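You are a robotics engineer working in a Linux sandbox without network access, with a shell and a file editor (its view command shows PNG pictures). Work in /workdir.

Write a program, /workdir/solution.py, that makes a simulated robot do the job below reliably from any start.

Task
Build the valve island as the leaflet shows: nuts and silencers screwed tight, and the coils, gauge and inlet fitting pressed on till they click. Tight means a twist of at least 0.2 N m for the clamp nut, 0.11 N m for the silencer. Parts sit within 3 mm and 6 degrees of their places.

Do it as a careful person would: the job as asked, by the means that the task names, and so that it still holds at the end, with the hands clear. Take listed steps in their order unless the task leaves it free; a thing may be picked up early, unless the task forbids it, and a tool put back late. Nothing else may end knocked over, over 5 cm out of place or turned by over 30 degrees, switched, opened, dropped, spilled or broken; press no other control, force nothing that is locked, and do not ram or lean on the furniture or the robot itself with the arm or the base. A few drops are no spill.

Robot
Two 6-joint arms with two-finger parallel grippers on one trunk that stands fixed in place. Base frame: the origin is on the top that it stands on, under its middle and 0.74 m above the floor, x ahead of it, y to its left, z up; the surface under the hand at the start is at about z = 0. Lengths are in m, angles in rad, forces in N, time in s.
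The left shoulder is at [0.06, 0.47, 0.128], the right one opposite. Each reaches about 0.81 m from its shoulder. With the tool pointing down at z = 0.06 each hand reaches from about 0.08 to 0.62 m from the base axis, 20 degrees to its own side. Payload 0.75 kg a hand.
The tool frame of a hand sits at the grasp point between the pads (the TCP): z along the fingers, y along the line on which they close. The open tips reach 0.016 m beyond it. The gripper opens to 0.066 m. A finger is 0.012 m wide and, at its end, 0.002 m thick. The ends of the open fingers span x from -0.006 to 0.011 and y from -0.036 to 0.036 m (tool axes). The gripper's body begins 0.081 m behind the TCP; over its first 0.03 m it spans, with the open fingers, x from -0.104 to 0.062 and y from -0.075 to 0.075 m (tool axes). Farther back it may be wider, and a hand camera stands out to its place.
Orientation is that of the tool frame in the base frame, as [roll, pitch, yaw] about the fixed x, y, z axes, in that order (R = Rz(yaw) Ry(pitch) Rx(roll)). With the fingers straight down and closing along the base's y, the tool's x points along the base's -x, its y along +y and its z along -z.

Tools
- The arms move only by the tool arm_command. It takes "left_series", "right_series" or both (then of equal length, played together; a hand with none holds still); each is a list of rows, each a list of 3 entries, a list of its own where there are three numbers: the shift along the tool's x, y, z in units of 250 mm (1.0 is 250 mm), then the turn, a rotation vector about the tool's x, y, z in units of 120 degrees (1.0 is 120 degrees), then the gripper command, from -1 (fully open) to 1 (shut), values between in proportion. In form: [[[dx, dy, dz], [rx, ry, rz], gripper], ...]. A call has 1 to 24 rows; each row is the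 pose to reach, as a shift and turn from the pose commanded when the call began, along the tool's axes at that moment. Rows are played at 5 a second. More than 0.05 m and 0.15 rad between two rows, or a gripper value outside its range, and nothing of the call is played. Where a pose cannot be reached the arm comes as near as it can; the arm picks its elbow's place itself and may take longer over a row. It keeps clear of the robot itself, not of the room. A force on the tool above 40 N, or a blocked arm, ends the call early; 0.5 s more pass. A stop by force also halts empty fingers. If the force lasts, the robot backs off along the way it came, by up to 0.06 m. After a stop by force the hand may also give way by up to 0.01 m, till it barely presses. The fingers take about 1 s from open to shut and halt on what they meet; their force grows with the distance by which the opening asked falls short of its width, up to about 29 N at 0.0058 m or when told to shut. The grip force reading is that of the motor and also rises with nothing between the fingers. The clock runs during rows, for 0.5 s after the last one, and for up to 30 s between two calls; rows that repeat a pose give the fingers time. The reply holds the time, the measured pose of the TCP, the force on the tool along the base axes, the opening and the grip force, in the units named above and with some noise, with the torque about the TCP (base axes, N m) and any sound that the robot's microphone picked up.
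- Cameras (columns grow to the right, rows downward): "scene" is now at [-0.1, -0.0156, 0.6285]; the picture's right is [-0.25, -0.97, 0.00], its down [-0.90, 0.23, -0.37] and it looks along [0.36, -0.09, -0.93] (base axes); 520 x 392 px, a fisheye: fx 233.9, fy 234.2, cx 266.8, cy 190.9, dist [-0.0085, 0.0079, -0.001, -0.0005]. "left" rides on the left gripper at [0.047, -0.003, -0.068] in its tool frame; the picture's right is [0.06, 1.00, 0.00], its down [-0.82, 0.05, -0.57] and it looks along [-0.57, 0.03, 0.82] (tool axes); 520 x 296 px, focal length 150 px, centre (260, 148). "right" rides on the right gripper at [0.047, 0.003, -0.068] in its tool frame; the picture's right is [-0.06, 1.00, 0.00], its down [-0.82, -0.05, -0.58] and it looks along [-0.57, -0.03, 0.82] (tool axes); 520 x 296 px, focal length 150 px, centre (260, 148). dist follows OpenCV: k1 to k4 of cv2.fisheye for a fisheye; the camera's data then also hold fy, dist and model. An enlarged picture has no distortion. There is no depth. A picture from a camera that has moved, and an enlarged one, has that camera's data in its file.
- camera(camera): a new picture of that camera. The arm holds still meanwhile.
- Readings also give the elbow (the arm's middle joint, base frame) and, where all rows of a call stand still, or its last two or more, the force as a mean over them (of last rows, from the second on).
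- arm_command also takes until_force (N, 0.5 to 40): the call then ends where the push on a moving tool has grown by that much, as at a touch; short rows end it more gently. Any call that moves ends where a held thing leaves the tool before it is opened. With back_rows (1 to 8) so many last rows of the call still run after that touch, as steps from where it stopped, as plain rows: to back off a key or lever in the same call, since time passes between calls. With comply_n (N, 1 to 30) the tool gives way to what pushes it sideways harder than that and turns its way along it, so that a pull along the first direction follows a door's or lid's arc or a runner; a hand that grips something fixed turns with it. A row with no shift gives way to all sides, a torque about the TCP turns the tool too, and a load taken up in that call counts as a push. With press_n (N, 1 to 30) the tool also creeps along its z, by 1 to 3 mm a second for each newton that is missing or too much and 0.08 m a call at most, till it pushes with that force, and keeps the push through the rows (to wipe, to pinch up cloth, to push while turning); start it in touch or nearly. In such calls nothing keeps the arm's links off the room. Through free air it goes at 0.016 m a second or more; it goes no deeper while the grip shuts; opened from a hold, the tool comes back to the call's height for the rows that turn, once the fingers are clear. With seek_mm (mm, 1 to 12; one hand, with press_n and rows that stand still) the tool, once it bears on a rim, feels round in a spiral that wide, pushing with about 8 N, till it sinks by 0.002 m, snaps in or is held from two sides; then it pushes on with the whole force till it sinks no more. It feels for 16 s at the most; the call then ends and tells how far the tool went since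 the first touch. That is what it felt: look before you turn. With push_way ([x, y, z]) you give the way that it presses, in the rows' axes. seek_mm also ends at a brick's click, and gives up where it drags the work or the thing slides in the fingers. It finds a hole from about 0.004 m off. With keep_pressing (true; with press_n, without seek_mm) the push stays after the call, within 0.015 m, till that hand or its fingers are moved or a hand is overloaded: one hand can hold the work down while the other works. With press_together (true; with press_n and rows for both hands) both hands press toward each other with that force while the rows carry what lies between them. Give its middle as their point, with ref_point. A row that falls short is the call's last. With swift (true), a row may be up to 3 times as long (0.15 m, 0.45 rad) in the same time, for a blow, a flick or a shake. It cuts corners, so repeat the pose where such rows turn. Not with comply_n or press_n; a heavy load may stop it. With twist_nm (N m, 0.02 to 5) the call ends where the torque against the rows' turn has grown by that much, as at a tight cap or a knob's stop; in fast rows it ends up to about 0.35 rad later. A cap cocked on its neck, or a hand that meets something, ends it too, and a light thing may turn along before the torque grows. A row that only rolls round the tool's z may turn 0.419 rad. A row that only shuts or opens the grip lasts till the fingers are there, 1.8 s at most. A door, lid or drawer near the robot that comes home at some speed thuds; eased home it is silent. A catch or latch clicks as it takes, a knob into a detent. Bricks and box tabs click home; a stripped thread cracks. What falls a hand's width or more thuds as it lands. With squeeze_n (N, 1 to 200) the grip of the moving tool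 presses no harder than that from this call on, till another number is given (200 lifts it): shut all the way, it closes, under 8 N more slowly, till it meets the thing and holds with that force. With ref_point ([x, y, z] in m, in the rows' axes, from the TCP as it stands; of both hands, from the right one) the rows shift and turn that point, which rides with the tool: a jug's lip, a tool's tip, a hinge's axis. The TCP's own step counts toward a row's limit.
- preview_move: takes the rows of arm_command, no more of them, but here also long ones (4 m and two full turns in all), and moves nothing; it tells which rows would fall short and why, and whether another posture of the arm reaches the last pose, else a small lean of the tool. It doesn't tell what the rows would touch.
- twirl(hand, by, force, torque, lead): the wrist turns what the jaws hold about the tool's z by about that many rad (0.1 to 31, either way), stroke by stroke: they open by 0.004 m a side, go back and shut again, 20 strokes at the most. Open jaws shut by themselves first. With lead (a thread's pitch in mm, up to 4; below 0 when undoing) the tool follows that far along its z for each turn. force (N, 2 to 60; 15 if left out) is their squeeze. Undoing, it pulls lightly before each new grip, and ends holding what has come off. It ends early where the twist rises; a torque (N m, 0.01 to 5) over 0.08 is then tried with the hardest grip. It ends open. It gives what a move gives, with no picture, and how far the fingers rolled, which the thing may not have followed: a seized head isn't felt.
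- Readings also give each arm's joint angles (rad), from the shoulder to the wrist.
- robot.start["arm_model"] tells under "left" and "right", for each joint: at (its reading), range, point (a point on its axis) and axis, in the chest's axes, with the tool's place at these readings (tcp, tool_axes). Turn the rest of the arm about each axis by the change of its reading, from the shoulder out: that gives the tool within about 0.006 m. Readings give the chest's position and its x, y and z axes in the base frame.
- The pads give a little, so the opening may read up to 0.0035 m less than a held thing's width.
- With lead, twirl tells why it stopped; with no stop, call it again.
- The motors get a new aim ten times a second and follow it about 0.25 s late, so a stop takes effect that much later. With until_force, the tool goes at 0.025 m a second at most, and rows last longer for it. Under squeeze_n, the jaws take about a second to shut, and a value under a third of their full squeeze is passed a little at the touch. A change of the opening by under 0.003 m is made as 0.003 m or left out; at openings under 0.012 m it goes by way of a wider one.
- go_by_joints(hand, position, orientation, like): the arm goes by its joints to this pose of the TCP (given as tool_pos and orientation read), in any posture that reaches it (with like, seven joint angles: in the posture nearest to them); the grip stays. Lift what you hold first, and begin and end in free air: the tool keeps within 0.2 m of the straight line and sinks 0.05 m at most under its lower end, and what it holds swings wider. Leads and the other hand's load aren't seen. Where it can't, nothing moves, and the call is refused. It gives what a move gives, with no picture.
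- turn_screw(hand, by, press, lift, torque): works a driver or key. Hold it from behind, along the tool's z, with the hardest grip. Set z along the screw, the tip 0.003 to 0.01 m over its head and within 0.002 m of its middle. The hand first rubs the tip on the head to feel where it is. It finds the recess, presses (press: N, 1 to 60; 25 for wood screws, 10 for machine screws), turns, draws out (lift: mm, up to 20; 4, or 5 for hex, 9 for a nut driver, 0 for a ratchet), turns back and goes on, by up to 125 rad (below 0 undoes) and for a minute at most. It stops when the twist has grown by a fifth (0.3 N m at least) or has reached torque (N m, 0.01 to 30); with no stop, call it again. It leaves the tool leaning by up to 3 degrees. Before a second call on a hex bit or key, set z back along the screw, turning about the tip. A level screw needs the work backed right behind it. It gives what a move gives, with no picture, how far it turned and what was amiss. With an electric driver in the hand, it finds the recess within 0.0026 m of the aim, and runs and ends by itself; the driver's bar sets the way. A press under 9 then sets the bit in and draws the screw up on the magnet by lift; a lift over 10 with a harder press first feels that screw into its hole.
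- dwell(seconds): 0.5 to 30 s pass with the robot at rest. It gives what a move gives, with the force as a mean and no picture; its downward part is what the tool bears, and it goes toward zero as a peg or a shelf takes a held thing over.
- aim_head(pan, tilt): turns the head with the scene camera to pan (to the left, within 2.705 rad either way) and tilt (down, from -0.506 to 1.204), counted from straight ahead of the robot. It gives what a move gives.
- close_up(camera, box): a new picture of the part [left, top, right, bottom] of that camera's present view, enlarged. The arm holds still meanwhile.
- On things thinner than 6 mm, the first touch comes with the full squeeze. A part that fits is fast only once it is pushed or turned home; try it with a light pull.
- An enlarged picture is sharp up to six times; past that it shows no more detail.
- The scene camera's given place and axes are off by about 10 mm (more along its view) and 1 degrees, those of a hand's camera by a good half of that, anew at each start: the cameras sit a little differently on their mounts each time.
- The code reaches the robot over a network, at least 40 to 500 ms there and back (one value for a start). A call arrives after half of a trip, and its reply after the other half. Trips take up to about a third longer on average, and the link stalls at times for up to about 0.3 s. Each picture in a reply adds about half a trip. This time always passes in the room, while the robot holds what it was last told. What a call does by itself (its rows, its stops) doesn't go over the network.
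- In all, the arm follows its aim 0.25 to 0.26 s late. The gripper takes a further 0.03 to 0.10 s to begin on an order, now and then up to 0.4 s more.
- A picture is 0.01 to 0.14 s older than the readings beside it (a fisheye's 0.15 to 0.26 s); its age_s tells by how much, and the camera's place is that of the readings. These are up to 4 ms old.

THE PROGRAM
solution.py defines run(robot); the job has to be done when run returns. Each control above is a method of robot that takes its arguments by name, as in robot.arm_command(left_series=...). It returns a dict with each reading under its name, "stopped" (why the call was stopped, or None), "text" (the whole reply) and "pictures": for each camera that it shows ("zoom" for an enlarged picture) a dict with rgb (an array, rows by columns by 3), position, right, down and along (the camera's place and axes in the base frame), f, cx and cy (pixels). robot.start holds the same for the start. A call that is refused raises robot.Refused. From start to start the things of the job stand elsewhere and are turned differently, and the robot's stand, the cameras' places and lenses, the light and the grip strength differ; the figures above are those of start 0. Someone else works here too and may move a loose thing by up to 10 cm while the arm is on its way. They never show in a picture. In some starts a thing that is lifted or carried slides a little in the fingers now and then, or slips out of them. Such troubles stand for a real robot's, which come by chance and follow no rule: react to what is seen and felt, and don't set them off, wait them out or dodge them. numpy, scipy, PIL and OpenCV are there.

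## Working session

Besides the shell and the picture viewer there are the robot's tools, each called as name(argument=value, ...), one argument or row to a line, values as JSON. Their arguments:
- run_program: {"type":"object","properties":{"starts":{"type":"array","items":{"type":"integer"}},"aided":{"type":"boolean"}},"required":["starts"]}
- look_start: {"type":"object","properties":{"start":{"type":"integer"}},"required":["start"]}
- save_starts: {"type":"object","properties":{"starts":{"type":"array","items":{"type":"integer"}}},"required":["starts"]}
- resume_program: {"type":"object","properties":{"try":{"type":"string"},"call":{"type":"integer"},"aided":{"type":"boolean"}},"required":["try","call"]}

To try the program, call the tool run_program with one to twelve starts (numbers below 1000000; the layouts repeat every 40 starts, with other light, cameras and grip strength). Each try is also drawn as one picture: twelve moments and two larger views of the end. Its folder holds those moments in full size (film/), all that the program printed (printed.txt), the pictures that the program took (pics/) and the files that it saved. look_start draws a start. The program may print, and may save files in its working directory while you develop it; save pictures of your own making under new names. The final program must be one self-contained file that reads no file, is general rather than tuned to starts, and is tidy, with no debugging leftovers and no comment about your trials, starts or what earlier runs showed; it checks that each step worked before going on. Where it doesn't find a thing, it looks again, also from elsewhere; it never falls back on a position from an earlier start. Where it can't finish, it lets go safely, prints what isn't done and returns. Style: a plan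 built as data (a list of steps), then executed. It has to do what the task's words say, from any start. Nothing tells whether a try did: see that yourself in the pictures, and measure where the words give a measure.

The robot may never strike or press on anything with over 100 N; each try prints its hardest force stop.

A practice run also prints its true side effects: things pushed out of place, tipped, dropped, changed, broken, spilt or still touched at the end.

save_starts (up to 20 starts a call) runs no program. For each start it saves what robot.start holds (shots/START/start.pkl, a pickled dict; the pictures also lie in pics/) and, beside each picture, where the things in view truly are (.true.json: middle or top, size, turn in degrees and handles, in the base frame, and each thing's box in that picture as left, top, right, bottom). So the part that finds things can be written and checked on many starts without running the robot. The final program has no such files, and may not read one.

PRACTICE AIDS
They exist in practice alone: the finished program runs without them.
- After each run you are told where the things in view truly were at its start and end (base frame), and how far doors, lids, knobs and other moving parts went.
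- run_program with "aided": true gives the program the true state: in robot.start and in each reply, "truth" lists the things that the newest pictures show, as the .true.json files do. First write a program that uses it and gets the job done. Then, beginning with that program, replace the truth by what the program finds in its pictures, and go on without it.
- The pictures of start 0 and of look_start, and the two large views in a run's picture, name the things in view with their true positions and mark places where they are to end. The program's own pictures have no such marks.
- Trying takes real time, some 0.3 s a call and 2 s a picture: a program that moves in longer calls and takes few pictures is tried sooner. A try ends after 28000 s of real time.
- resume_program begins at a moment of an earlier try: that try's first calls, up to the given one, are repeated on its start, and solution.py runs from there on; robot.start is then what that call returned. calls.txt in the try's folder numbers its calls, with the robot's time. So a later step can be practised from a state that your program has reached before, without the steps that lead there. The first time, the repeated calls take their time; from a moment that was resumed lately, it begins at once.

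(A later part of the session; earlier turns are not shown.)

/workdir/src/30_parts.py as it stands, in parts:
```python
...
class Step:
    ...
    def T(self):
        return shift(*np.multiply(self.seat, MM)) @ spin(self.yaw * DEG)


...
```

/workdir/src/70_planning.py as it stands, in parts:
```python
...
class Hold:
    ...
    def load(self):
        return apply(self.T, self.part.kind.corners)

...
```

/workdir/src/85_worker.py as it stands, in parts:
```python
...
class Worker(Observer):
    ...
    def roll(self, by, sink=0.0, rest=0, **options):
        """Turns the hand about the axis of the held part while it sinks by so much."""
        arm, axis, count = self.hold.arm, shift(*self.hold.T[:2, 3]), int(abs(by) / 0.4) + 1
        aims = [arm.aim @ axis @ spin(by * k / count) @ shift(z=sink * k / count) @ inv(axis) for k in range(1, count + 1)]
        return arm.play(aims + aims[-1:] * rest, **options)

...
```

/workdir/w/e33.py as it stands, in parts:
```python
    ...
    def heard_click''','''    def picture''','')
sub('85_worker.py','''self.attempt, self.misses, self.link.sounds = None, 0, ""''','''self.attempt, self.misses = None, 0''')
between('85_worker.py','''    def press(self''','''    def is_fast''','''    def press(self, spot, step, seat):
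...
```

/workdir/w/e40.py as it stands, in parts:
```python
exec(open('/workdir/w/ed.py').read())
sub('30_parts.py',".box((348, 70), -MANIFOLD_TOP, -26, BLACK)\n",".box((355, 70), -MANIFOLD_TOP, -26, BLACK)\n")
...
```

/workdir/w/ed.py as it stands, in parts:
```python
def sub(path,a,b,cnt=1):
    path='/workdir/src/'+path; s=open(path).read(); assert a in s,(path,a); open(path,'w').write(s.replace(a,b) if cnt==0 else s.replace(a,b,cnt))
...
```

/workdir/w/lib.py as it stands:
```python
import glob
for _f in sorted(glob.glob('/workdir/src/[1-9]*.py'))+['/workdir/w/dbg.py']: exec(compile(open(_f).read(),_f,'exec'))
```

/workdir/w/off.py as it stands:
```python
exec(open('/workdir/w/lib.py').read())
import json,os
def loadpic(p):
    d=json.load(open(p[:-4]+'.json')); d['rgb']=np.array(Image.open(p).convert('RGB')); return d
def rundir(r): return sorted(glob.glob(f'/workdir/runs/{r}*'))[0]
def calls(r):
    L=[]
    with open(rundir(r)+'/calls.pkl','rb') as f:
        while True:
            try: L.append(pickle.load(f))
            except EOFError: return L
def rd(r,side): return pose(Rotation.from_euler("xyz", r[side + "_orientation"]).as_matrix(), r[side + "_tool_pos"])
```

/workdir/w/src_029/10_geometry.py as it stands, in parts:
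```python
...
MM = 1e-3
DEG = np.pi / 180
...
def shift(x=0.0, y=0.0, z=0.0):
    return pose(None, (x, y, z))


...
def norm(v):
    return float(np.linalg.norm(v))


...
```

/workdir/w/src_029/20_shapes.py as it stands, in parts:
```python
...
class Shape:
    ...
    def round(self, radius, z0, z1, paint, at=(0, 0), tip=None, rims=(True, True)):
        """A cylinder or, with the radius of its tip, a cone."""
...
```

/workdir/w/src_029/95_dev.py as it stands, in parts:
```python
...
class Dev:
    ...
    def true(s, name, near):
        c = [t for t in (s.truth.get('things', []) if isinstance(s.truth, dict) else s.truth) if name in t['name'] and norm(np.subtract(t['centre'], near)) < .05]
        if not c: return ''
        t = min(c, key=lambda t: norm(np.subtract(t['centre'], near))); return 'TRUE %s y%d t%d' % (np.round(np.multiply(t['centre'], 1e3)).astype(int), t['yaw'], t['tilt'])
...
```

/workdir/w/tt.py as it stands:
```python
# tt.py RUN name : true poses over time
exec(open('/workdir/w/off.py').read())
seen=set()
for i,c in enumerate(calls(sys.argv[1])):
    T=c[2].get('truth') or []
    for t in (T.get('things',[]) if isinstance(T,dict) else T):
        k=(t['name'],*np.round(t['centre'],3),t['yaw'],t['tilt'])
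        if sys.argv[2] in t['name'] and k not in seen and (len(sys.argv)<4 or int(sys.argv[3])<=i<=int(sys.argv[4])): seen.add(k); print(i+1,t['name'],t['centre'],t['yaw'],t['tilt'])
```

```bash
cd /workdir; sed -n '/^class Link/,$p' src/60_arm.py; python3 - <<'E'
exec(open('/workdir/w/off.py').read())
L=calls('029_start19')
# largest sideways shift per row in accepted fast rolls
best=[]
for run in ('029_start19','029_start21','029_start23','029_start25','029_start27','029_start30'):
  for n,(c,a,r) in enumerate(calls(run)):
    if c=='arm_command':
        s=a.get('left_series') or a.get('right_series'); P=np.array([x[0] for x in s])*.25; W=np.array([x[1] for x in s])*120*DEG
        if len(s)>1 and abs(W[0,2])>.16: best.append((norm(P[0])*1e3,W[0,2],run,n))
print(sorted(best)[-8:])
E
```

```text
class Link:
    """The robot's controls and its latest readings."""

    def __init__(self, robot):
        self.robot = robot
        self.readings = dict(robot.start)
        self.clicked = False    # the last push fit that was heard clicked home, and did not pop out
        self.gains = {name: colour_gains(picture["rgb"]) for name, picture in robot.start["pictures"].items()}

    def call(self, control, **arguments):
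        try:
            reply = getattr(self.robot, control)(**arguments)
        except self.robot.Refused as refusal:
            raise Setback(f"{control} was refused: {refusal}") from refusal
        self.readings.update(reply)
        for sound in re.findall("snap|click|pop", str(reply.get("heard"))):
            self.clicked = sound != "pop"
        DEV.call(control, arguments, reply)  #dev
        return reply

    def picture(self, camera, box=None):
        if box is None:
            return self.call("camera", camera=camera)["pictures"][camera]
        return self.call("close_up", camera=camera, box=[float(v) for v in box])["pictures"]["zoom"]


@dataclass
class Sighting:
    """A known thing as a hand's camera saw it, kept to learn the arm's errors from."""
    joints: np.ndarray      # None for the hand's own fingers
    seen: np.ndarray        # the thing's pose in the camera's frame
    pivot: np.ndarray
    weight: np.ndarray


class Arm:
    """One arm with its hand and camera. Poses that go in and out are true ones, not the motors' readings."""

    def __init__(self, link, side):
        self.link, self.side, self.shoulder = link, side, SHOULDERS[side]
        self.errors = np.zeros(len(ERROR_SPREAD))
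        self.sightings = []
        self.grip = FULL_OPENING
        self.aim = self.read = self.reading()
        self.slack = np.zeros(6)
        self.drift = np.eye(4)      # how far off its camera last saw the manifold
        self.lens = link.robot.start["pictures"][side]
        self.mounts = [inv(self.read) @ camera_pose(self.lens)]
        self.stated_mount = self.mounts[0]
        self.fresh = False

    def reading(self):
        r = self.link.readings
        return pose(Rotation.from_euler("xyz", r[self.side + "_orientation"]).as_matrix(), r[self.side + "_tool_pos"])

    @property
    def opening(self):
        return self.link.readings[self.side + "_opening"]

    @property
    def force(self):
        return np.array(self.link.readings[self.side + "_ft_force"])

    @property
    def twist(self):
        """The torque with which the hand turns what it holds clockwise."""
        return -float(np.dot(self.link.readings[self.side + "_wrist_torque"], self.read[:3, 2]))

    @property
    def joints(self):
        return self.joints_of(self.read)

    def joints_of(self, T):
        wrist = T[:3, 3] - HAND * T[:3, 2] - self.shoulder
        excess = max(0.0, norm(wrist) - (UPPER + FORE - 1e-5))
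        return inverse(self.shoulder, shift(*(-excess * unit(wrist))) @ T)

    def deviation(self, q, errors=None):
        """By how much the joints truly stand off their readings."""
        e = self.errors if errors is None else errors
        pitch = q[..., 1] + q[..., 2] - np.pi / 2
        result = e[:6] + 0 * q
        result[..., 1] += e[6] * (np.sin(q[..., 1] + ELBOW_SET) - 0.6)
        result[..., 3] += e[7] * np.sin(q[..., 3]) * np.sin(q[..., 4])
        result[..., 4] += e[8] * np.cos(pitch + q[..., 4])
        return result

    def tool_at(self, q, errors=None):
        return forward(self.shoulder, q + self.deviation(q, errors))

    @property
    def tool(self):
        return self.tool_at(self.joints)

    def mount(self, errors=None):
        return self.stated_mount @ twist((self.errors if errors is None else errors)[9:])

    def solve(self, T):
        """The joint readings at which the tool truly has this pose, or these poses."""
        q = inverse(self.shoulder, T)
        return q - self.deviation(q - self.errors[:6])

    def effort(self, T):
        """How awkward it is to hold these poses; infinite where the arm cannot."""
        q = self.solve(T)
        room = np.minimum(q - JOINT_LOW, JOINT_HIGH - q)
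        bend = q[..., 2] + min(self.errors[2], 0)
        fine = (room > 0.07).all(-1) & (bend > 0.5) & (q[..., 4] > 0.35) & (np.abs(q[..., 0]) < 2.3) & (np.abs(q[..., 3]) < 1.5)
        return np.where(fine, 2 * ramp(bend, 1.0, 0.4) + ramp(room.min(-1), 0.3, 0) + 0.1 * np.abs(q[..., 5]), np.inf)

    # -- moving

    def rows(self, aims, opening):
        grip = float(np.clip(1 - 2 * opening / FULL_OPENING, -1, 1))
        steps = [untwist(inv(self.aim) @ T) for T in aims]
        return {self.side + "_series": [[(s[:3] / 0.25).tolist(), (s[3:] / (120 * DEG)).tolist(), grip] for s in steps]}

    def play(self, aims, **options):
        """Sends poses as the motors count them; returns the last reply."""
        for first in range(0, len(aims), 24):
            batch = aims[first:first + 24]
            reply = self.link.call("arm_command", **self.rows(batch, self.grip), **options)
            self.aim, self.read, self.fresh = batch[-1], self.reading(), True
            if reply["stopped"] or "press_n" in options or "out of reach" in reply["text"]:
                self.resume()
                break
        return reply

    def may_descend(self, T, height, opening):
        """Asks the robot whether its own body lets the hand come down from a height to a pose."""
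        stops = self.solve(np.array([shift(z=z) @ T for z in (height + 0.02, height, height / 2, -2 * MM)]))
        if np.isnan(stops).any():
            return False
        stops = [*np.linspace(self.joints, stops[0], 6)[1:], *(stops[1:] + np.sign(np.diff(stops, axis=0)) * STICTION)]
        text = self.link.call("preview_move", **self.rows([forward(self.shoulder, q) for q in stops], opening))["text"]
        short = re.search(r"short: rows? ([^(]*)", text)
        return not short or max(map(int, re.findall(r"\d+", short[1])), default=0) <= len(stops) - 3

    def resume(self):
        """Takes up the pose in which a stop or one of the robot's own routines has left the arm."""
        self.aim = self.read = self.reading()
        self.slack = np.zeros(6)

    def between(self, stops, pace):
        """Rows that lead through joint angles at a share of the top speed, and slow down at the end."""
        aims, start = [], self.joints_of(self.aim)
        for end in stops:
            probes = [forward(self.shoulder, start + (end - start) * t) for t in np.linspace(0, 1, 5)]
            longest = np.max([gap(a, b) for a, b in zip(probes, probes[1:])], 0) * 4
            count = int(max(longest[0] / 0.046, longest[1] / 0.138, np.abs(end - start).max() / 0.16) / pace) + 1
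            shares = np.arange(1, count + 1) / count
            if end is stops[-1] and longest[0] / count > 5 * MM:
                shares = np.r_[shares[:-1], 1 - 0.4 / count, 1 - 0.12 / count, 1]
            aims += [forward(self.shoulder, start + (end - start) * t) for t in shares]
            start = end
        return aims

    def run(self, stops, pace=1.0, hold=0, free=True, **options):
        """Goes through joint readings, with the aim led by as much as the joints will trail."""
        led, before, lead = [], self.joints, self.slack
        for q in stops:
            change, before = q - before, q
            lead = np.where(np.abs(change) > 4e-4, np.sign(change) * STICTION * LEAD_SHARE, lead)
            led.append(q + lead)
        aims = self.between(led, pace)
        reply = self.play(aims + aims[-1:] * hold, **options)
        if reply["stopped"] and free:
            raise Setback(f"the {self.side} arm was stopped: {reply['stopped']}")
        if free:
            far = (np.abs(change) > 3 * STICTION) & (np.arange(6) != 4) & (self.aim is aims[-1])
            lag = np.clip(self.joints_of(self.aim) - self.joints, -STICTION, STICTION)
            self.slack = np.where(far, np.sign(change) * STICTION, lag)
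            self.aim = forward(self.shoulder, self.joints + self.slack)
        return reply

    def straight(self, start, end):
        """Joint readings along a straight line of the tool; the first step is short, to take up the slack."""
        distance, angle = gap(start, end)
        count = int(max(distance / 0.035, angle / 0.3)) + 1
        shares = np.arange(1, count + 1) / count
        turn = rotvec(start[:3, :3].T @ end[:3, :3])
        stops = [self.solve(pose(start[:3, :3] @ rot(turn * t), start[:3, 3] + (end - start)[:3, 3] * t))
                 for t in (np.r_[1.5 * MM / distance, shares] if distance > 4 * MM else shares)]
        if np.isnan(stops).any():
            raise Setback(f"the {self.side} arm cannot reach there")
        return stops

    def line(self, T, pace=0.5, **options):
        return self.run(self.straight(self.tool, T), pace, **options)

    def settle(self, T, point=(0, 0, 0), across=0.4 * MM, along=1.0 * MM, yaw=0.5 * DEG, tries=5):
        """Brings a point that rides with the tool to where it is at pose T; the light joints do the fine work."""
        for attempt in range(tries + 1):
            q, tool = self.joints, self.tool
            lever = tool[:3, :3] @ point
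            error = np.r_[apply(T, point) - apply(tool, point), rotvec(T[:3, :3] @ tool[:3, :3].T)]
            coarse = abs(error[2]) > along or norm(error[3:5]) > 1.0 * DEG
            if attempt == tries or not coarse and norm(error[:2]) < across and abs(error[5]) < yaw:
                return error
            J = forward(self.shoulder, q + self.deviation(q), True)[1]
            J[:3] += np.cross(J[3:].T, lever).T
            weights = 1 / np.array([0.1 * MM, 0.1 * MM, 0.3 * MM if coarse else 1.0, 0.5 * DEG, 0.5 * DEG, 0.1 * DEG])
            used = np.array([True, coarse, coarse, True, True, True])
            step = np.zeros(6)
            step[used] = np.linalg.lstsq(J[:, used] * weights[:, None], error * weights, rcond=None)[0]
            self.run([q + step], pace=0.1, hold=3)

    def set_grip(self, opening, rows=1):
        self.grip = min(opening, FULL_OPENING)
        return self.play([self.aim] * rows)

    # -- seeing

    def look(self, around=None):
        """A picture with the camera's true pose; enlarged to the given points, if any."""
        box = None
        if around is not None:
            wide = View.of(self.lens, np.ones(3), self.tool @ self.mount())
            uv = np.clip(wide.project(around), 0, wide.size)
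            size = np.clip((np.ptp(uv, axis=0) / wide.size).max() * 1.1, 0.17, 1) * wide.size
            corner = np.clip((uv.min(0) + uv.max(0) - size) / 2, 0, wide.size - size)
            box = (*corner, *(corner + size))
        picture = self.link.picture(self.side, box)
        if self.fresh and len(self.mounts) < 30:
            self.mounts.append(inv(self.read) @ camera_pose(picture))
            self.stated_mount = self.mounts[0] @ twist(np.median([untwist(inv(self.mounts[0]) @ M) for M in self.mounts], 0))
        self.read, self.fresh = camera_pose(picture) @ inv(self.stated_mount), False
        return View.of(picture, self.link.gains[self.side], self.tool @ self.mount())

    def pieces(self):
        """The hand and the links as convex pieces."""
        _, _, elbow, wrist = forward(self.shoulder, self.joints, True)
        return ([apply(self.tool, corners) for corners in hand_pieces(self.opening)]
                + [np.vstack([ball(end, 0.04), ball(elbow, 0.04)]) for end in (self.shoulder, wrist)])

    def fingers(self, view):
        """The fingers as pieces that hide things in one of this hand's pictures."""
        return moved_solids(finger_solids(self.opening), view.T @ inv(self.mount()))

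    def note(self, view, fit, pivot, of_fingers=False):
        """Keeps a good fit of the manifold or of the fingers for the next calibration."""
        floor = np.array([0.25 * MM] * 3 + [0.1 * DEG] * 3) * (1 if of_fingers else 1.6)
        spread = np.linalg.inv(fit.information + np.diag(1 / LOOSE ** 2)) + np.diag(floor ** 2)
        weight = np.linalg.cholesky(np.linalg.inv(spread)).T
        self.sightings.append(Sighting(None if of_fingers else self.joints, inv(view.T) @ fit.T, pivot, weight))

    def misfits(self, errors, manifold):
        result, mount = [errors / ERROR_SPREAD], self.mount(errors)
        for s in self.sightings:
            known = np.eye(4) if s.joints is None else manifold
            T = (np.eye(4) if s.joints is None else self.tool_at(s.joints, errors)) @ mount @ s.seen
            turn = cv2.Rodrigues(T[:3, :3] @ known[:3, :3].T)[0].ravel()
            result.append(s.weight @ np.r_[apply(T, s.pivot) - apply(known, s.pivot), turn])
        return np.concatenate(result)

    def study_fingers(self, view):
        """Learns from the fingertips in a picture how the camera truly sits on the hand."""
        view, shape, tips = view.at(self.mount()), finger_edges(self.opening), EZ * 0.012
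        shape.skin = table_of(np.array(mirrored([[0.004, self.opening / 2 + 0.004, 0]]))[:, 0], unit(EX - EZ), 1, BLACK)
        fit = locate([view], shape, tips, [shift(*(view.eye - tips) * k) for k in (-0.1, -0.05, 0, 0.05, 0.1)],
                     0.014, 1.2 * MM, [0.01] * 3 + [0.8 * DEG] * 3, finest=0.8, level=unit(view.eye - tips))
        DEV.show("fingers", view, shape, fit)  #dev
        if fit.edges > 0.55:
            self.note(view, fit, tips, of_fingers=True)


def calibrate(arms, manifold):
    """Fits the arms' errors and the manifold's place to all sightings; returns the manifold's pose."""
    n = len(ERROR_SPREAD)

    def placed(x):
        return pose(rot(EZ * x[-1]) @ manifold[:3, :3], manifold[:3, 3] + x[-4:-1])

    def misfits(x):
        level = (manifold[2, 3] + x[-2] - MANIFOLD_TOP * MM) / (0.5 * MM)
        return np.concatenate([arm.misfits(x[k * n:k * n + n], placed(x)) for k, arm in enumerate(arms)]
                              + [[level], x[-4:] / (0.015, 0.015, 1, 0.02)])

    start = np.concatenate([arm.errors for arm in arms] + [np.zeros(4)])
    x = least_squares(misfits, start, x_scale=0.01, loss="soft_l1", f_scale=2, max_nfev=15).x
    for k, arm in enumerate(arms):
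        arm.errors = x[k * n:k * n + n]
    DEV.say("calibrated", *[np.r_[a.errors[:9] / DEG, a.errors[9:12] / MM, a.errors[12:] / DEG] for a in arms], DEV.mmdeg(placed(x)), "rms", misfits(x).std())  #dev
    return placed(x)

[(0.47329704275329904, np.float64(0.3922831484167931), '029_start21', 638), (0.580258144883782, np.float64(0.3748684547081911), '029_start27', 809), (0.6481888650182116, np.float64(0.39440190570989564), '029_start27', 873), (0.7400424909536336, np.float64(0.37197812993672763), '029_start23', 696), (0.8322675705674065, np.float64(0.38208830894699963), '029_start30', 167), (0.9480647468347767, np.float64(0.38074612341115743), '029_start27', 994), (0.9509850898444643, np.float64(0.38193332849508393), '029_start23', 803), (1.0267829838800386, np.float64(0.37718773439476255), '029_start30', 83)]
```

```bash
cd /workdir; cat > w/e41.py <<'E'
exec(open('/workdir/w/ed.py').read())
sub('85_worker.py',"""        arm, axis, count = self.hold.arm, shift(*self.hold.T[:2, 3]), int(abs(by) / 0.4) + 1
""","""        arm, axis = self.hold.arm, shift(*self.hold.T[:2, 3])
        count = int(abs(by) * np.clip(norm(axis[:3, 3]) / (0.9 * MM), 1 / 0.4, 1 / 0.14)) + 1     # only a pure roll may be fast
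""")
E
python3 w/e41.py; export OMP_NUM_THREADS=1; python3 w/tt.py 029_start31 silencer | tail -12 | cut -c1-200; awk -F'[[ ]' '$2>=135 && $2<700' runs/029_start31/log.txt | cut -c1-230 | head -30; tail -20 runs/029_start31/printed.txt | cut -c1-200 | sort | uniq -c
```

```text
107 silencer [0.268, 0.188, 0.051] 129.0 0
111 silencer [0.268, 0.188, 0.051] 131.0 0
112 silencer [0.268, 0.188, 0.049] -175.0 0
116 silencer [0.268, 0.188, 0.049] -174.0 0
117 silencer [0.268, 0.188, 0.048] -125.0 0
122 silencer [0.268, 0.188, 0.048] 137.0 0
124 silencer [0.268, 0.188, 0.048] 136.0 0
129 silencer [0.268, 0.188, 0.048] 134.0 0
130 silencer [0.268, 0.188, 0.048] 133.0 0
131 silencer [0.268, 0.188, 0.048] 132.0 0
132 silencer [0.268, 0.188, 0.048] 130.0 0
1078 silencer [0.129, -0.473, 0.009] -66.0 91
[137 318s] island 2 0.91 1003.44 [ 0.07 -0.32 -0.33] [-0.04 -0.2  -0.08]
[137 318s] seated silencer 0.67 [ -0.08  -0.26   1.26   0.05   0.14 129.34] [0.66 0.67 0.56 0.66 0.67 0.57 0.62 0.66 0.56]
[137 318s] part silencer 0.6 [-2.64  0.59  0.1 ] low 25.09
[137 318s] RESULT silencer [-0.05 -0.23  1.26 -0.08  0.09  9.34] TRUE [268 188  48] y130 t0
[137 318s] saved real 431 cpu 45
[137 318s] STEP 1 silencer
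[138 318s] hop silencer right cost 13.42 legs 2 slant 60.0 checked 22 [ 184.76 -412.62   10.58  -78.1    87.4  -106.79] -> [261.37 -86.63  24.08   0.     0.    15.27]
[142 335s] part silencer 0.79 [ -3.2  -10.52  -1.27] low -1.64
[143 335s] neighbours 1 0.97 100.75 [-0.88 -9.97 -1.  ] [ 0.23 -0.13  0.09]
[145 335s] hop silencer right cost 12.53 legs 2 slant 60.0 checked 25 [ 182.26 -413.38   10.06  -81.51   83.06 -111.11] -> [261.37 -86.63  24.08   0.     0.    15.27]
[148 345s] at grasp [ 0.79 -0.91 -0.52  0.28 -0.06  0.33] [ 2.6 -0.3  5.5]
[149 346s] gripped 16.4 18.0 31.4
[150 349s]    > arm_command {} heard: thud | stopped in row 9 (right hand): the held thing left the tool
[150 349s] SETBACK the right arm was stopped: stopped in row 9 (right hand): the held thing left the tool; the commanded pose is now the measured one
[153 354s] carry_on the silencer is not where it was
[165 362s] survey [] missing ['silencer'] strays []
[286 658s] SETBACK no silencer is to be found
[297 664s] survey [] missing ['silencer'] strays []
[414 958s] SETBACK no silencer is to be found
[425 963s] survey [] missing ['silencer'] strays []
[543 1255s] SETBACK no silencer is to be found
[554 1261s] survey [] missing ['silencer'] strays []
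[671 1550s] SETBACK no silencer is to be found
[682 1555s] survey [] missing ['silencer'] strays []
      1 clamp bar: no hand could take the clamp bar where it lay
      1 not done: silencer
      7 silencer: no silencer is to be found
      1 silencer: the right arm was stopped: stopped in row 9 (right hand): the held thing left the tool; the commanded pose is now the measured one
      1 the silencer is not where it was
```

```bash
cd /workdir; export OMP_NUM_THREADS=1; n=$(grep -n "STEP 1[4-7]" runs/029_start27/log.txt | tail -1 | cut -d: -f1); grep -n "STEP 1[4-7]" runs/029_start27/log.txt; tail -n +$n runs/029_start27/log.txt | cut -c1-230 | head -60; python3 - <<'E'
exec(open('/workdir/w/off.py').read())
last={}
for n,(c,a,r) in enumerate(calls('029_start27')):
    T=r.get('truth') or []
    for t in (T.get('things',[]) if isinstance(T,dict) else T):
        if 'coil' in t['name'] and t['centre'][1]<-.38:
            k=tuple(np.round(t['centre'],3))
            if k not in last: last[k]=n; print(n+1,k,t['yaw'],t['tilt'])
E
```

```text
700:[1016 1623s] STEP 14 coil
734:[1050 1677s] STEP 15 coil
765:[1082 1729s] STEP 16 coil
798:[1116 1784s] STEP 17 coil
[1116 1784s] STEP 17 coil
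[1219 1784s] drag coil 5.09 ('right', array([ 182.99, -517.81,   38.41,  -17.17, -130.39,   -7.77]), array([ 38.64, -10.35,   0.  ]))
[1221 1808s] part coil 0.82 [-0.58 -8.03  1.02] low 0.83
[1223 1812s]    > arm_command {} right hand out of reach, approached as far as the arm can: row 2 (row 2: the arm would meet the robot's body; short by 0.008 m and 0.0 rad)
[1224 1813s]    > arm_command {} right hand out of reach, approached as far as the arm can: row 2 (row 2: the arm would meet the robot's body; short by 0.007 m and 0.0 rad)
[1225 1814s]    > arm_command {} right hand out of reach, approached as far as the arm can: row 1 (row 1: the arm would meet the robot's body; short by 0.004 m and 0.0 rad)
[1226 1814s]    > arm_command {} right hand out of reach, approached as far as the arm can: row 1 (row 1: the arm would meet the robot's body; short by 0.004 m and 0.017 rad)
[1227 1815s]    > arm_command {'press_n': 8} right hand out of reach, approached as far as the arm can: row 1 (row 1: the arm would meet the robot's body; short by 0.0 m and 0.0 rad)
[1227 1815s] dragged [-0.09  0.    0.  ] [ 0.6 -0.6  0.8]
[1228 1818s] SETBACK no hand could take the coil where it lay
[1341 1818s] drag coil 4.67 ('right', array([ 185.72, -531.81,   41.01,  -37.88, -141.37,  -11.72]), array([ 34.64, -20.  ,   0.  ]))
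[1344 1843s] part coil 0.86 [-0.14 -0.65  3.11] low 3.2
[1348 1854s] dragged [ 35.97 -21.35 -18.4 ] [-3.1  2.1  2. ]
[1349 1856s] SETBACK no hand could take the coil where it lay
[1366 1859s] hop coil right cost 1.96 legs 1 slant 0.0 checked 17 [ 207.98 -545.15    0.25   -0.53   -0.77   16.71] -> [ 315.52 -161.76   69.98    0.      0.    179.58]
[1369 1867s] part coil 0.03 [-19.22   9.76  -0.03] low -0.2
[1369 1867s] SETBACK the coil is not where it was
[1381 1875s] survey [('inlet fitting', 0.59)] missing ['gauge'] strays [[0.246, -0.455, 0.0], [0.306, -0.018, 0.0], [0.303, -0.066, 0.0]]
[1406 1875s] drag coil inf None
[1408 1893s] SETBACK no hand could take the coil where it lay
[1441 1893s] drag coil inf None
[1444 1904s] SETBACK no hand could take the coil where it lay
[1477 1904s] drag coil inf None
[1479 1916s] SETBACK no hand could take the coil where it lay
[1515 1916s] drag coil inf None
[1517 1928s] SETBACK no hand could take the coil where it lay
[1550 1928s] drag coil inf None
[1552 1939s] SETBACK no hand could take the coil where it lay
[1552 1939s] FAILED 17 coil
[1553 1946s] saved real 1888 cpu 139
[1553 1946s] STEP 18 gauge
[1563 1947s] survey [('inlet fitting', 0.59)] missing ['gauge'] strays [[0.246, -0.455, 0.0], [0.306, -0.018, 0.0], [0.302, -0.065, 0.0]]
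[1646 1960s] hop gauge right cost 4.35 legs 1 slant 0.0 checked 169 [ 252.97 -464.3     0.13   -0.79   -1.79   22.4 ] -> [282.99  36.49  19.98   0.     0.   134.58]
[1649 1986s] part gauge 0.9 [-0.91 -0.35 -0.02] low 0.06
[1650 1986s] neighbours 1 0.22 598.53 [-0.51 -0.13  2.54] [-2.74  0.09  0.86]
[1738 1986s] hop gauge right cost 13.83 legs 2 slant 30.0 checked 826 [ 251.54 -464.65    0.03   -0.08   -0.58 -103.14] -> [282.99  36.49  19.98   0.     0.   134.58]
[1740 2012s] part gauge 0.93 [ 0.16 -0.43 -0.45] low -0.45
[1741 2012s] neighbours 1 0.52 667.36 [-1.27 -7.14  4.  ] [-0.17 -0.86 -0.04]
[1801 2012s] hop gauge right cost 5.3 legs 1 slant 0.0 checked 155 [ 252.69 -457.84    0.03   -0.44    0.17 -104.1 ] -> [282.99  36.49  19.98   0.     0.   134.58]
[1804 2031s] part gauge 0.88 [-1.53 -6.24  0.31] low 0.3
[1805 2031s] neighbours 1 0.71 853.36 [-2.12 -7.15  5.91] [-1.01  0.65 -0.12]
[1813 2031s] hop gauge right cost 3.03 legs 1 slant 0.0 checked 11 [ 253.81 -456.49    0.1     1.66    0.07 -103.95] -> [282.99  36.49  19.98   0.     0.   134.58]
[1816 2040s] at grasp [-0.26 -0.88 -0.22  0.15 -0.    0.02] [0.5 0.1 3.2]
[1817 2041s] gripped 30.5 32.0 33.2
[1821 2051s] held 0.79 [-1.   -0.13 -0.68] [ 0.19 -0.11 -0.  ]
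[1822 2051s] island 2 0.75 510.78 [0.57 0.25 0.05] [-0.4  -0.04 -0.13]
[1822 2051s] off [-1.38  0.59 28.36  0.22  0.41  0.19]
[1825 2057s] settled 2 [ 0.32  0.33 18.93  0.23 -0.1  -0.04]
[1826 2057s] held 0.79 [-0.01  0.    0.06] [ 0.01 -0.03  0.07]
[1827 2057s] island 2 0.76 517.89 [0.56 0.16 0.02] [-0.3  -0.2  -0.03]
[1827 2057s] off [-0.21  0.83 18.74  0.36 -0.08 -0.22]
[1829 2061s] settled 2 [-0.08 -0.19 17.06  0.06  0.05 -0.01]
[1830 2062s] lowered -3.21 [-0.83  1.62 11.67  0.4   0.18 -0.04] [ 4.3 11.6  1.5]
[1831 2064s] lowered -2.25 [ 0.29 -0.76 10.45 -0.23 -0.13  0.01] [1.7 3.  6.4]
[1832 2065s] lowered -1.37 [-0.04 -0.66  9.16  0.    0.05 -0.16] [-4.4 -7.4 -0.9]
[1833 2066s] lowered -3.07 [ 0.54  0.05  5.28  0.13 -0.23 -0.29] [ 5.6 11.2  0. ]
[1834 2068s] lowered -0.91 [ 0.32 -0.18  5.27  0.   -0.12  0.05] [ 1.3  1.1 -2.3]
[1835 2070s] lowered -1.64 [ 0.43  0.02  2.36 -0.12 -0.07  0.2 ] [0.3 0.6 2.4]
[1836 2071s] lowered 0.69 [ 0.64 -0.2   0.96 -0.12 -0.06  0.2 ] [ 1.3  6.4 10.7]
[1837 2073s] lowered 2.86 [ 0.61 -0.33  1.05 -0.41 -0.13  0.31] [4.2 8.5 3.7]
1 (np.float64(0.174), np.float64(-0.522), np.float64(0.013)) -163.0 0
1 (np.float64(0.414), np.float64(-0.45), np.float64(0.013)) -116.0 0
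1348 (np.float64(0.161), np.float64(-0.522), np.float64(0.013)) -160.0 0
```

```bash
cd /workdir; cat src/70_planning.py
```

```text
# ---------------------------------------------------------------- choosing holds and ways

LOOK_HEIGHT, TRAVEL_HEIGHT = 0.06, 0.12
REGRASP_COST = 6.0
DRAG_LENGTH, DRAG_OPENING = 0.04, 0.006
FINGERTIPS, PAD_MIDDLE = np.array([3.7, 0, 15.6]) * MM, 2.5 * MM
MOST_SLANT = {"lay": 38 * DEG, "press": 12 * DEG, "screw": 5 * DEG, None: np.pi}
HAND_CAMERA = pose(np.c_[EY, (-0.82, 0, -0.57), (-0.57, 0, 0.82)], (0.047, 0, -0.068))
TO_CAMERA = unit(HAND_CAMERA[:3, 3] - EZ * 0.012)       # from between the fingertips
LANDMARKS = cuboid(np.linspace(-0.155, 0.155, 17), (-0.034, 0, 0.034), (0,))
FALLS = np.array([3, 9, 16]) * MM       # how far a part that sits badly in the hand may be let fall
FOOT_STEPS = ((0.112, 0.06), (0.1, 0.09), (0.08, 0.12), (0.06, 0.15), (0.03, 0.3))    # radius and height round a shoulder
HAND_POINTS = np.vstack([hand_corners(0.05), cuboid((-25, 28), (-50, -25, 0, 25, 50), (-78, -104)) * MM])


class Grasps:
    """All tool poses, in the frame of a part, in which the hand can hold it."""

    def __init__(self, kind):
        rows = []
        for point, axis, width, depth, cost, slants in kind.holds:
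            zero = -EZ if abs(axis[2]) < 0.5 else EX
            for y, angle in itertools.product((axis, -axis), slants):
                z = rot(axis * angle) @ zero
                R = np.c_[np.cross(y, z), y, z]
                T = pose(R, point - R @ (0.003 * (z[2] > -0.99), 0, depth))
                if distance_to(PALM_SOLIDS, apply(inv(T), kind.corners)).min() > 0.005:
                    rows.append((T, width, cost))
        self.T, self.width, self.cost = (np.array(column) for column in zip(*rows))

    def turned(self, U):
        other = copy.copy(self)
        other.T = U @ self.T
        return other

    def plus(self, hold):
        """These grasps and the present hold, which comes once for each fall."""
        other = copy.copy(self)
        other.T = np.concatenate([self.T, [inv(hold.T) @ shift(z=-fall) for fall in FALLS]])
        other.width, other.cost = np.r_[self.width, [hold.width] * len(FALLS)], np.r_[self.cost, (FALLS / FALLS[0] - 1) ** 2]
        return other

    @property
    def slant(self):
        return np.arccos(np.clip(-self.T[:, 2, 2], -1, 1))


GRASPS = {kind: Grasps(kind) for kind in KINDS.values()}


@dataclass(eq=False)
class Spot:
    """A pose for a part, on the bench or, where it slides into place, on the manifold."""
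    T: np.ndarray
    slide: float = 0.0
    final: bool = False
    landmarks: np.ndarray = None    # points of the manifold by which a camera finds it


@dataclass
class Hop:
    """One pick and place."""
    arm: Arm
    grasp: np.ndarray
    width: float
    spot: Spot
    cost: float


@dataclass
class Hold:
    """A part in a hand, with its pose in the tool's frame and the spot that it is bound for."""
    arm: Arm
    part: Part
    T: np.ndarray
    width: float
    spot: Spot
    origin: np.ndarray      # the tool's pose when it took hold

    @property
    def load(self):
        return apply(self.T, self.part.kind.corners)

    @property
    def pose(self):
        return self.arm.tool @ self.T

    @property
    def kept(self):
        return abs(self.arm.opening - self.width) < 4.5 * MM


class Surroundings:
    """What a hand must keep clear of."""

    def __init__(self, bench, without=None):
        self.bench, self.without = bench, without
        self.cloud = bench.cloud(without)
        self.tree = cKDTree(self.cloud)
        self.solids = np.concatenate([moved_solids(s.solid, T) for s, T in bench.members(without)])
        self.tall = np.concatenate([bench.leaflet.solid, ROBOT.solid])

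    def finger_room(self, T, opening):
        """How much room the fingers have; their tips may come close to what is under them."""
        tips = apply(T, hand_corners(opening)[np.r_[0:4, 12:16]])
        if min(tips[:, 2].min(), distance_to(self.solids, tips).min()) < 0:
            return -1.0
        near = self.cloud[self.tree.query_ball_point(apply(T, (0, 0, -0.03)), 0.085)]
        local = apply(inv(shift(z=2.5 * MM) @ T), near)
        return distance_to(finger_solids(opening), local).min() if len(near) else 1.0

    def palm_room(self, T):
        near = self.cloud[self.tree.query_ball_point(apply(T, (0, 0, -0.13)), 0.14)]
        lowest = apply(T, hand_corners(0)[24:])[:, 2].min()
        return min(lowest, distance_to(PALM_SOLIDS, apply(inv(T), near)).min() if len(near) else 1.0)

    def arm_room(self, arm, T):
        _, _, elbow, wrist = forward(arm.shoulder, inverse(arm.shoulder, T), True)
        return distance_to(self.tall, np.linspace(wrist, elbow, 6)).min() - 0.04

    def crowding(self, arm, T, opening, lenient=False):
        """The cost of coming down to a pose with the fingers open so far."""
        own = own_room(np.array([forward(arm.shoulder, arm.solve(shift(z=z) @ T)) for z in (0, LOOK_HEIGHT / 2)])).min()
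        if not own > -0.015:
            return np.inf
        fingers = self.finger_room(T, min(opening, FULL_OPENING))
        if fingers < (0.3 if lenient else 1) * MM:
            return np.inf
        body = min(self.palm_room(T), self.palm_room(shift(z=LOOK_HEIGHT) @ T), self.arm_room(arm, T))
        if body < (0 if lenient else 0.004) or own < 0.03 and not arm.may_descend(T, LOOK_HEIGHT, opening):
            return np.inf
        return 4 * ramp(own, 0.03, -0.008) + 1.5 * ramp(body, 0.015, 0.004) + 1.0 * ramp(fingers, 0.004, 0.001)

    def widest(self, T, width, margins):
        """The widest opening, of those with these margins (mm) to either side, for which there is room."""
        openings = [min(width + 2 * margin * MM, FULL_OPENING) for margin in margins]
        return next((o for o in openings if self.finger_room(T, o) > 2.5 * MM), openings[-1])

    def free_poses(self, kind):
        """Poses in which a part may be put down for a new hold; the first spots suit both arms."""
        flat = cKDTree(self.cloud[self.cloud[:, 2] < 0.2, :2])
        grid = cuboid(np.arange(0.09, 0.52, 0.01), np.arange(-0.36, 0.37, 0.01), (0,))
        far = np.max([np.linalg.norm((grid - shoulder)[:, :2], axis=1) for shoulder in SHOULDERS.values()], 0)
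        merit, spots = np.minimum(flat.query(grid[:, :2])[0], kind.radius + 0.04) - 0.03 * far, []
        for limit in (0.56, 0.56, 0.58, 0.58, 0.6, 0.63, 1, 1, 1):
            at = grid[(merit - (far > limit)).argmax()]
            merit[np.linalg.norm(grid - at, axis=1) < 0.05] = -1
            for down, yaw in itertools.product(kind.rests[:3], np.arange(12) * 30 * DEG):
                T = kind.resting(down, yaw, at)
                if flat.query(apply(T, kind.cloud[::5])[:, :2])[0].min() > 0.012:
                    spots.append(T)
        return spots


def own_room(T):
    """How far a hand at these poses stays from the robot's own feet and trunk."""
    points = HAND_POINTS @ T[..., :3, :3].swapaxes(-1, -2) + T[..., None, :3, 3]
    radius = np.hypot(points[..., 0] - SHOULDERS["left"][0], np.abs(points[..., 1]) - SHOULDERS["left"][1])
    feet = np.min([np.maximum(radius - width, points[..., 2] - top) for width, top in FOOT_STEPS], 0)
    trunk = np.hypot(points[..., 0] - np.minimum(0.028 - 0.39 * points[..., 2], 0.01), points[..., 1]) - 0.037
    return np.minimum(feet, trunk).min(-1)


def blindness(T, spot):
    """For tool poses at a spot on the manifold, how poor the camera's view of that place is."""
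    local = np.einsum("nji,nmj->nmi", T[:, :3, :3], spot.landmarks - EZ * spot.slide - T[:, None, :3, 3])
    x, y, z = np.moveaxis(apply(inv(HAND_CAMERA), local), -1, 0)
    in_sight = (np.abs(x) < 1.6 * z) & (y > -0.95 * z) & (y < 0.33 * np.abs(x) - 0.15 * z)
    share = np.average(in_sight, 1, 1 / (0.04 + np.linalg.norm(spot.landmarks - spot.T[:3, 3], axis=1)) ** 2)
    slope = np.arccos(np.clip(T[:, 2, :3] @ TO_CAMERA, -1, 1))
    return 4 * ramp(slope, 0.55, 1.4) + 2.5 * ramp(share, 0.5, 0.1)


def reach_costs(arms, grasps, spot, finish=None):
    """For each arm and grasp, how awkward it is to hold the part at a spot, apart from the things around it."""
    T = spot.T @ grasps.T
    lean, roll = np.arccos(np.clip(-T[:, 2, 2], -1, 1)), np.abs(T[:, 2, 1])
    lowest = (T[:, 2, :3] @ hand_corners(0).T).min(1) + T[:, 2, 3] - roll * grasps.width / 2
    use = (lean < 62 * DEG) & (roll < 0.3) & (lowest > 0) & (grasps.slant <= MOST_SLANT[finish])
    T, lean, roll, costs = T[use], lean[use], roll[use], np.full((len(arms), len(use)), np.inf, np.float32)
    plain = 1.2 * lean ** 2 + 0.6 * lean + 3 * roll + grasps.cost[use] / 2 + (blindness(T, spot) if spot.slide else 0)
    for row, arm in zip(costs, arms):
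        row[use] = arm.effort(np.array([T, shift(z=spot.slide + 0.04) @ T])).max(0) + plain
        if finish == "screw":
            row[use] += 0.4 * np.abs(np.nan_to_num(arm.solve(T)[:, 5]) + 2)
    return costs.ravel()


class Routes:
    """The cheapest ways on to a seat for each hold; of the spots the first are seats, the rest way stations."""

    def __init__(self, costs, seats):
        self.useful = np.flatnonzero(np.isfinite(costs).any(0))
        self.seats, table = seats, costs[:, self.useful].T.copy()
        self.levels = [(table[:, :seats].min(1), table[:, :seats].argmin(1), None)]
        stations = table[:, seats:]
        for _ in range(3 if stations.size else 0):
            onward = stations + self.levels[-1][0][:, None]
            via = stations + onward.min(0) + REGRASP_COST
            self.levels.append((via.min(1), seats + via.argmin(1), onward.argmin(0)))
        self.to_go = np.full(costs.shape[1], np.inf)
        self.to_go[self.useful] = np.min([level[0] for level in self.levels], 0)

    def chain(self, hold):
        """The (spot, hold) pairs at which the part is put down and taken up again on the way."""
        row, pairs = np.searchsorted(self.useful, hold), []
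        depth = np.argmin([level[0][row] for level in self.levels])
        for _, spots, next_rows in self.levels[depth::-1]:
            spot = spots[row]
            pairs.append((spot, self.useful[row]))
            if next_rows is not None:
                row = next_rows[spot - self.seats]
                pairs.append((spot, self.useful[row]))
        return pairs


def grasps_for(part, hold):
    """The part's grasps, with those of a round part turned to suit the way it lies or is held."""
    roll = 0.0
    if part.kind.shape.rolls and hold is not None:
        closing, fingers = inv(hold.T)[:2, 1:3].T
        roll = np.arctan2(closing[1], closing[0]) + np.pi * (closing[0] * fingers[1] < closing[1] * fingers[0])
    elif part.kind.shape.rolls and abs(part.T[2, 2]) < 0.98:
        roll = np.arctan2(part.T[2, 0], -part.T[2, 1])
    grasps = GRASPS[part.kind].turned(spin(roll))
    return (grasps if hold is None else grasps.plus(hold)), roll


def plan_hop(arms, bench, part, step, banned=(), earlier=None, hold=None):
    """The first pick and place on the best way that takes a part, which may be in a hand already, to its seat."""
    (grasps, roll), around, seat = grasps_for(part, hold), Surroundings(bench, part), bench.manifold @ step.T
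    count, here, landmarks = len(grasps.T), Spot(part.T), apply(bench.manifold, LANDMARKS)
    spots = [Spot(seat @ S, step.slide * MM, True, landmarks) for S in part.kind.symmetries]
    seats, costs = len(spots), np.array([reach_costs(arms, grasps, spot, step.finish) for spot in spots])
    picks, checked, favoured = reach_costs(arms, grasps, here), set(), np.zeros(len(arms) * count, bool)
    if earlier is not None:
        alike = np.einsum("nij,ij->n", grasps.T[:, :3, :3], earlier.grasp[:3, :3]) > 2.9
        favoured = np.concatenate([alike & (arm is earlier.arm) for arm in arms])
        picks += 2.5 * ~favoured
    if hold is not None:
        present = (arms.index(hold.arm) + 1) * count - 1 - np.arange(len(FALLS))
        picks[:], picks[present] = np.inf, 0
        checked.update((None, column) for column in present)

    def surcharge(index, column):
        """What obstacles and earlier mishaps add to the cost of a hold at a spot; it is charged once."""
        if (index, column) in checked:
            return 0.0
        checked.add((index, column))
        arm, k = arms[column // count], column % count
        T = (here if index is None else spots[index]).T @ grasps.T[k]
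        opening = grasps.width[k] + (3 if index is not None and index < seats else 6) * MM
        return 5 * times_refused(banned, arm, T) + around.crowding(arm, T, opening, index is None and favoured[column])

    routes, direct = Routes(costs, seats), not part.fast
    while True:
        column = (picks + routes.to_go).argmin()
        total = picks[column] + routes.to_go[column]
        if direct and total > REGRASP_COST:
            stations = [Spot(T @ spin(-roll)) for T in around.free_poses(part.kind)]
            stations += [Spot(seat @ spin(k * 15 * DEG), step.slide * MM, False, landmarks) for k in range(24 * step.in_port)]
            spots, direct = spots + stations, False
            costs = np.vstack([costs] + [reach_costs(arms, grasps, s) + 1.5 * (s.slide == 0) for s in stations])
            routes = Routes(costs, seats)
        elif not np.isfinite(total):
            raise Setback(f"no hand can bring the {part.kind.name} to its place")
        elif (None, column) not in checked:
            picks[column] += surcharge(None, column)
        else:
            chain = routes.chain(column)
            extras = [surcharge(*pair) for pair in chain]
            if sum(extras) < 0.3:
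                arm, k = divmod(column, count)
                DEV.say("hop", part.kind.name, arms[arm].side, "cost", total, "legs", len(chain) // 2 + 1, "slant", grasps.slant[k] / DEG, "checked", len(checked), DEV.mmdeg(part.T), "->", DEV.mmdeg(spots[chain[0][0]].T))  #dev
                return Hop(arms[arm], grasps.T[k], grasps.width[k], spots[chain[0][0]], total)
            for pair, extra in zip(chain, extras):
                costs[pair] += extra
            routes = Routes(costs, seats)


def touch_poses(part):
    """Tool poses with the fingertips on top of a part, over its middle or toward its ends, and their costs."""
    body, poses, costs = apply(part.T, part.kind.cloud), [], []
    spread = (body - part.middle) * (1, 1, 0)
    length = np.linalg.eigh(spread.T @ spread)[1][:, -1]
    for share, yaw, lean in itertools.product((0, 0.55, -0.55), np.arange(24) * 15 * DEG, (0, 0.3, -0.3, 0.6, -0.6, 0.85, -0.85)):
        offset, R = length * share * (spread @ length).max(), pointing_down(yaw, lean)
        top = np.r_[(part.middle + offset)[:2], body[np.linalg.norm(spread - offset, axis=1) < 5 * MM, 2].max(initial=0) + MM]
        poses.append(pose(R, top - R @ (FINGERTIPS - EX * 5.2 * MM * np.sign(np.round(R[2, 0], 3)))))
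        costs.append(4 * abs(share) + lean ** 2)
    return np.array(poses), np.array(costs)


def plan_drag(arms, bench, part, banned):
    """An arm, a pose with its fingertips on top of a part, and a way along which they drag it into the open."""
    around, all_things, body = Surroundings(bench, part), Surroundings(bench), apply(part.T, part.kind.cloud[::3])
    (poses, plain), options = touch_poses(part), []
    for way in DRAG_LENGTH * circle(24):
        room = [around.tree.query(body + way * share)[0].min() for share in (0, 0.15, 0.4, 0.7, 1)]
        ends = shift(*way) @ poses
        for arm in arms if min(room) > min(room[0], 4 * MM) - MM else []:
            costs = plain + 4 * ramp(room[-1], 0.035, 0) + 4 * ramp(own_room(ends), 0.06, 0)
            costs += arm.effort(np.array([poses, shift(z=LOOK_HEIGHT) @ poses, ends])).max(0)
            options += [(costs[k], arm, k, way) for k in np.flatnonzero(np.isfinite(costs))]

    @functools.cache
    def surcharge(arm, k):
        return all_things.crowding(arm, poses[k], DRAG_OPENING) + 5 * times_refused(banned, arm, poses[k])

    best, choice = np.inf, None
    for cost, arm, k, way in sorted(options, key=lambda option: option[0]):
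        if cost < best and cost + surcharge(arm, k) < best - 0.5:
            total = cost + surcharge(arm, k) + around.crowding(arm, shift(*way) @ poses[k], DRAG_OPENING)
            if total < best:
                best, choice = total, (arm, poses[k], way)
    DEV.say("drag", part.kind.name, best, choice and (choice[0].side, DEV.mmdeg(choice[1]), choice[2] / MM))  #dev
    return choice


def times_refused(banned, arm, T):
    return sum(who is arm and norm((T - U)[:3, 3]) < 0.02 and gap(T, U)[1] < 20 * DEG for who, U in banned)


def safe_way(arm, bench, goal, load):
    """Joint readings that lead up, across and down to a pose; load holds points that ride with the tool."""
    points = np.vstack([hand_corners(FULL_OPENING), load])

    def raised(T):
        T = shift(z=max(0.0, TRAVEL_HEIGHT - apply(T, points)[:, 2].min())) @ T
        for _ in range(25):
            outward = unit((T[:3, 3] - arm.shoulder) * (1, 1, 0))
            if np.isnan(arm.solve(T)).any() or arm.solve(T)[2] < 0.45:
                T = pose(rot(np.cross(outward, EZ) * 3 * DEG) @ T[:3, :3], T[:3, 3] + EZ * MM)
            elif distance_to(bench.leaflet.solid, apply(T, points)).min() < 0.012:
                T = shift(*(0.01 * EZ - 0.012 * outward)) @ T
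            else:
                break
        return T

    start = arm.tool
    if norm((start - goal)[:2, 3]) < 0.015 and gap(start, goal)[1] < 12 * DEG:
        return arm.straight(start, goal)
    up, down = raised(start), raised(goal)
    a, b = arm.solve(up), arm.solve(down)
    count = int(max(np.abs(b - a).max() / 0.3, gap(up, down)[0] / 0.085)) + 1
    across = [arm.solve(raised(arm.tool_at(a + (b - a) * k / count))) for k in range(1, count + 1)]
    if np.isnan(across).any():
        raise Setback(f"there is no way there for the {arm.side} arm")
    return arm.straight(start, up) + across + (arm.straight(down, goal) if gap(down, goal)[0] > MM else [])
```

```bash
cd /workdir; ls shots | wc -l; ls shots/1 shots/1/pics; python3 - <<'E'
import json,glob,numpy as np
for s in range(40):
    seen={}
    for f in glob.glob(f'/workdir/shots/{s}/pics/*.true.json'):
        d=json.load(open(f)); d=d.get('things',d) if isinstance(d,dict) else d
        for t in d:
            if 'centre' in t: seen[(t['name'],*t['centre'])]=t
    out=[]
    for t in seen.values():
        c=t['centre']; r=np.hypot(c[0]-.06,abs(c[1])-.47)
        if r<.16: out.append((t['name'],round(r,3)))
    if out: print(s,len(seen),out)
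E
grep -n "def pointing_down" -A6 src/*.py; sed -n '/^FINGER/,$p' src/20_shapes.py
```

```text
40
shots/1:
pics
start.pkl

shots/1/pics:
000_left.json
000_left.png
000_left.true.json
000_right.json
000_right.png
000_right.true.json
000_scene.json
000_scene.png
000_scene.true.json
1 16 [('silencer', np.float64(0.152))]
6 16 [('silver valve', np.float64(0.156))]
9 16 [('solenoid coil', np.float64(0.144))]
10 16 [('silencer', np.float64(0.154))]
18 16 [('blue valve', np.float64(0.15))]
27 16 [('solenoid coil', np.float64(0.125))]
31 16 [('silencer', np.float64(0.153))]
32 16 [('solenoid coil', np.float64(0.158))]
34 16 [('silver valve', np.float64(0.158))]
35 16 [('blue valve', np.float64(0.124))]
37 16 [('solenoid coil', np.float64(0.127))]
39 16 [('blue valve', np.float64(0.145))]
src/10_geometry.py:85:def pointing_down(yaw, lean=0.0):
src/10_geometry.py-86-    """Tool axes with the fingers down, leaning forward along the yaw by the given angle."""
src/10_geometry.py-87-    return rot(EZ * yaw) @ rot(-EY * lean) @ np.diag([-1.0, 1.0, -1.0])
src/10_geometry.py-88-
src/10_geometry.py-89-
src/10_geometry.py-90-# ---------------------------------------------------------------- arm kinematics
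src/10_geometry.py-91-
FINGER = np.array([(-1.5, 0, 15.6), (9, 0, 15.6), (-1.5, 2.3, 15.6), (9, 2.3, 15.6), (-28, 6, -50), (31, 6, -50),
                   (-28, 29, -50), (23, 29, -50), (-28, 6, -80), (31, 6, -80), (-28, 29, -80), (23, 29, -80)])
PALM = [cuboid((-25, 28), (-76, 76), (-104, -78)), cuboid((-35, 35), (-35, 35), (-230, -100)),
        cuboid((25, 64), (-12, 12), (-95, -70)), cuboid((-104, -30), (-24, 24), (-145, -100))]
FINGER_SHAPES = [Shape().hull(corners) for corners in mirrored(FINGER)]
PALM_SOLIDS = np.concatenate([Shape().hull(corners).solid for corners in PALM])


def finger_solids(opening):
    return np.concatenate([moved_solids(f.solid, shift(y=side * opening / 2)) for f, side in zip(FINGER_SHAPES, (-1, 1))])


def hand_pieces(opening):
    return [corners * MM for corners in mirrored(FINGER + EY * opening / 2 / MM) + PALM]


def hand_corners(opening):
    return np.vstack(hand_pieces(opening))


def finger_edges(opening):
    """The three edges of each fingertip that its own camera sees well."""
    shape, n = Shape(1.5), unit(EX - EZ)
    for side in (-1, 1):
        y, flip = opening / 2 / MM, np.array([1, side, 1])
        for a, b in (((8.6, y, 15.3), (-1, y, 15.3)), ((-1, y, 15.3), (-21.2, y + 5.6, -40)),
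                     ((8.6, y + 2.1, 15.3), (15.8, y + 17.2, -20))):
            shape.line(a * flip, b * flip, n, n, BLACK)
    return shape
```

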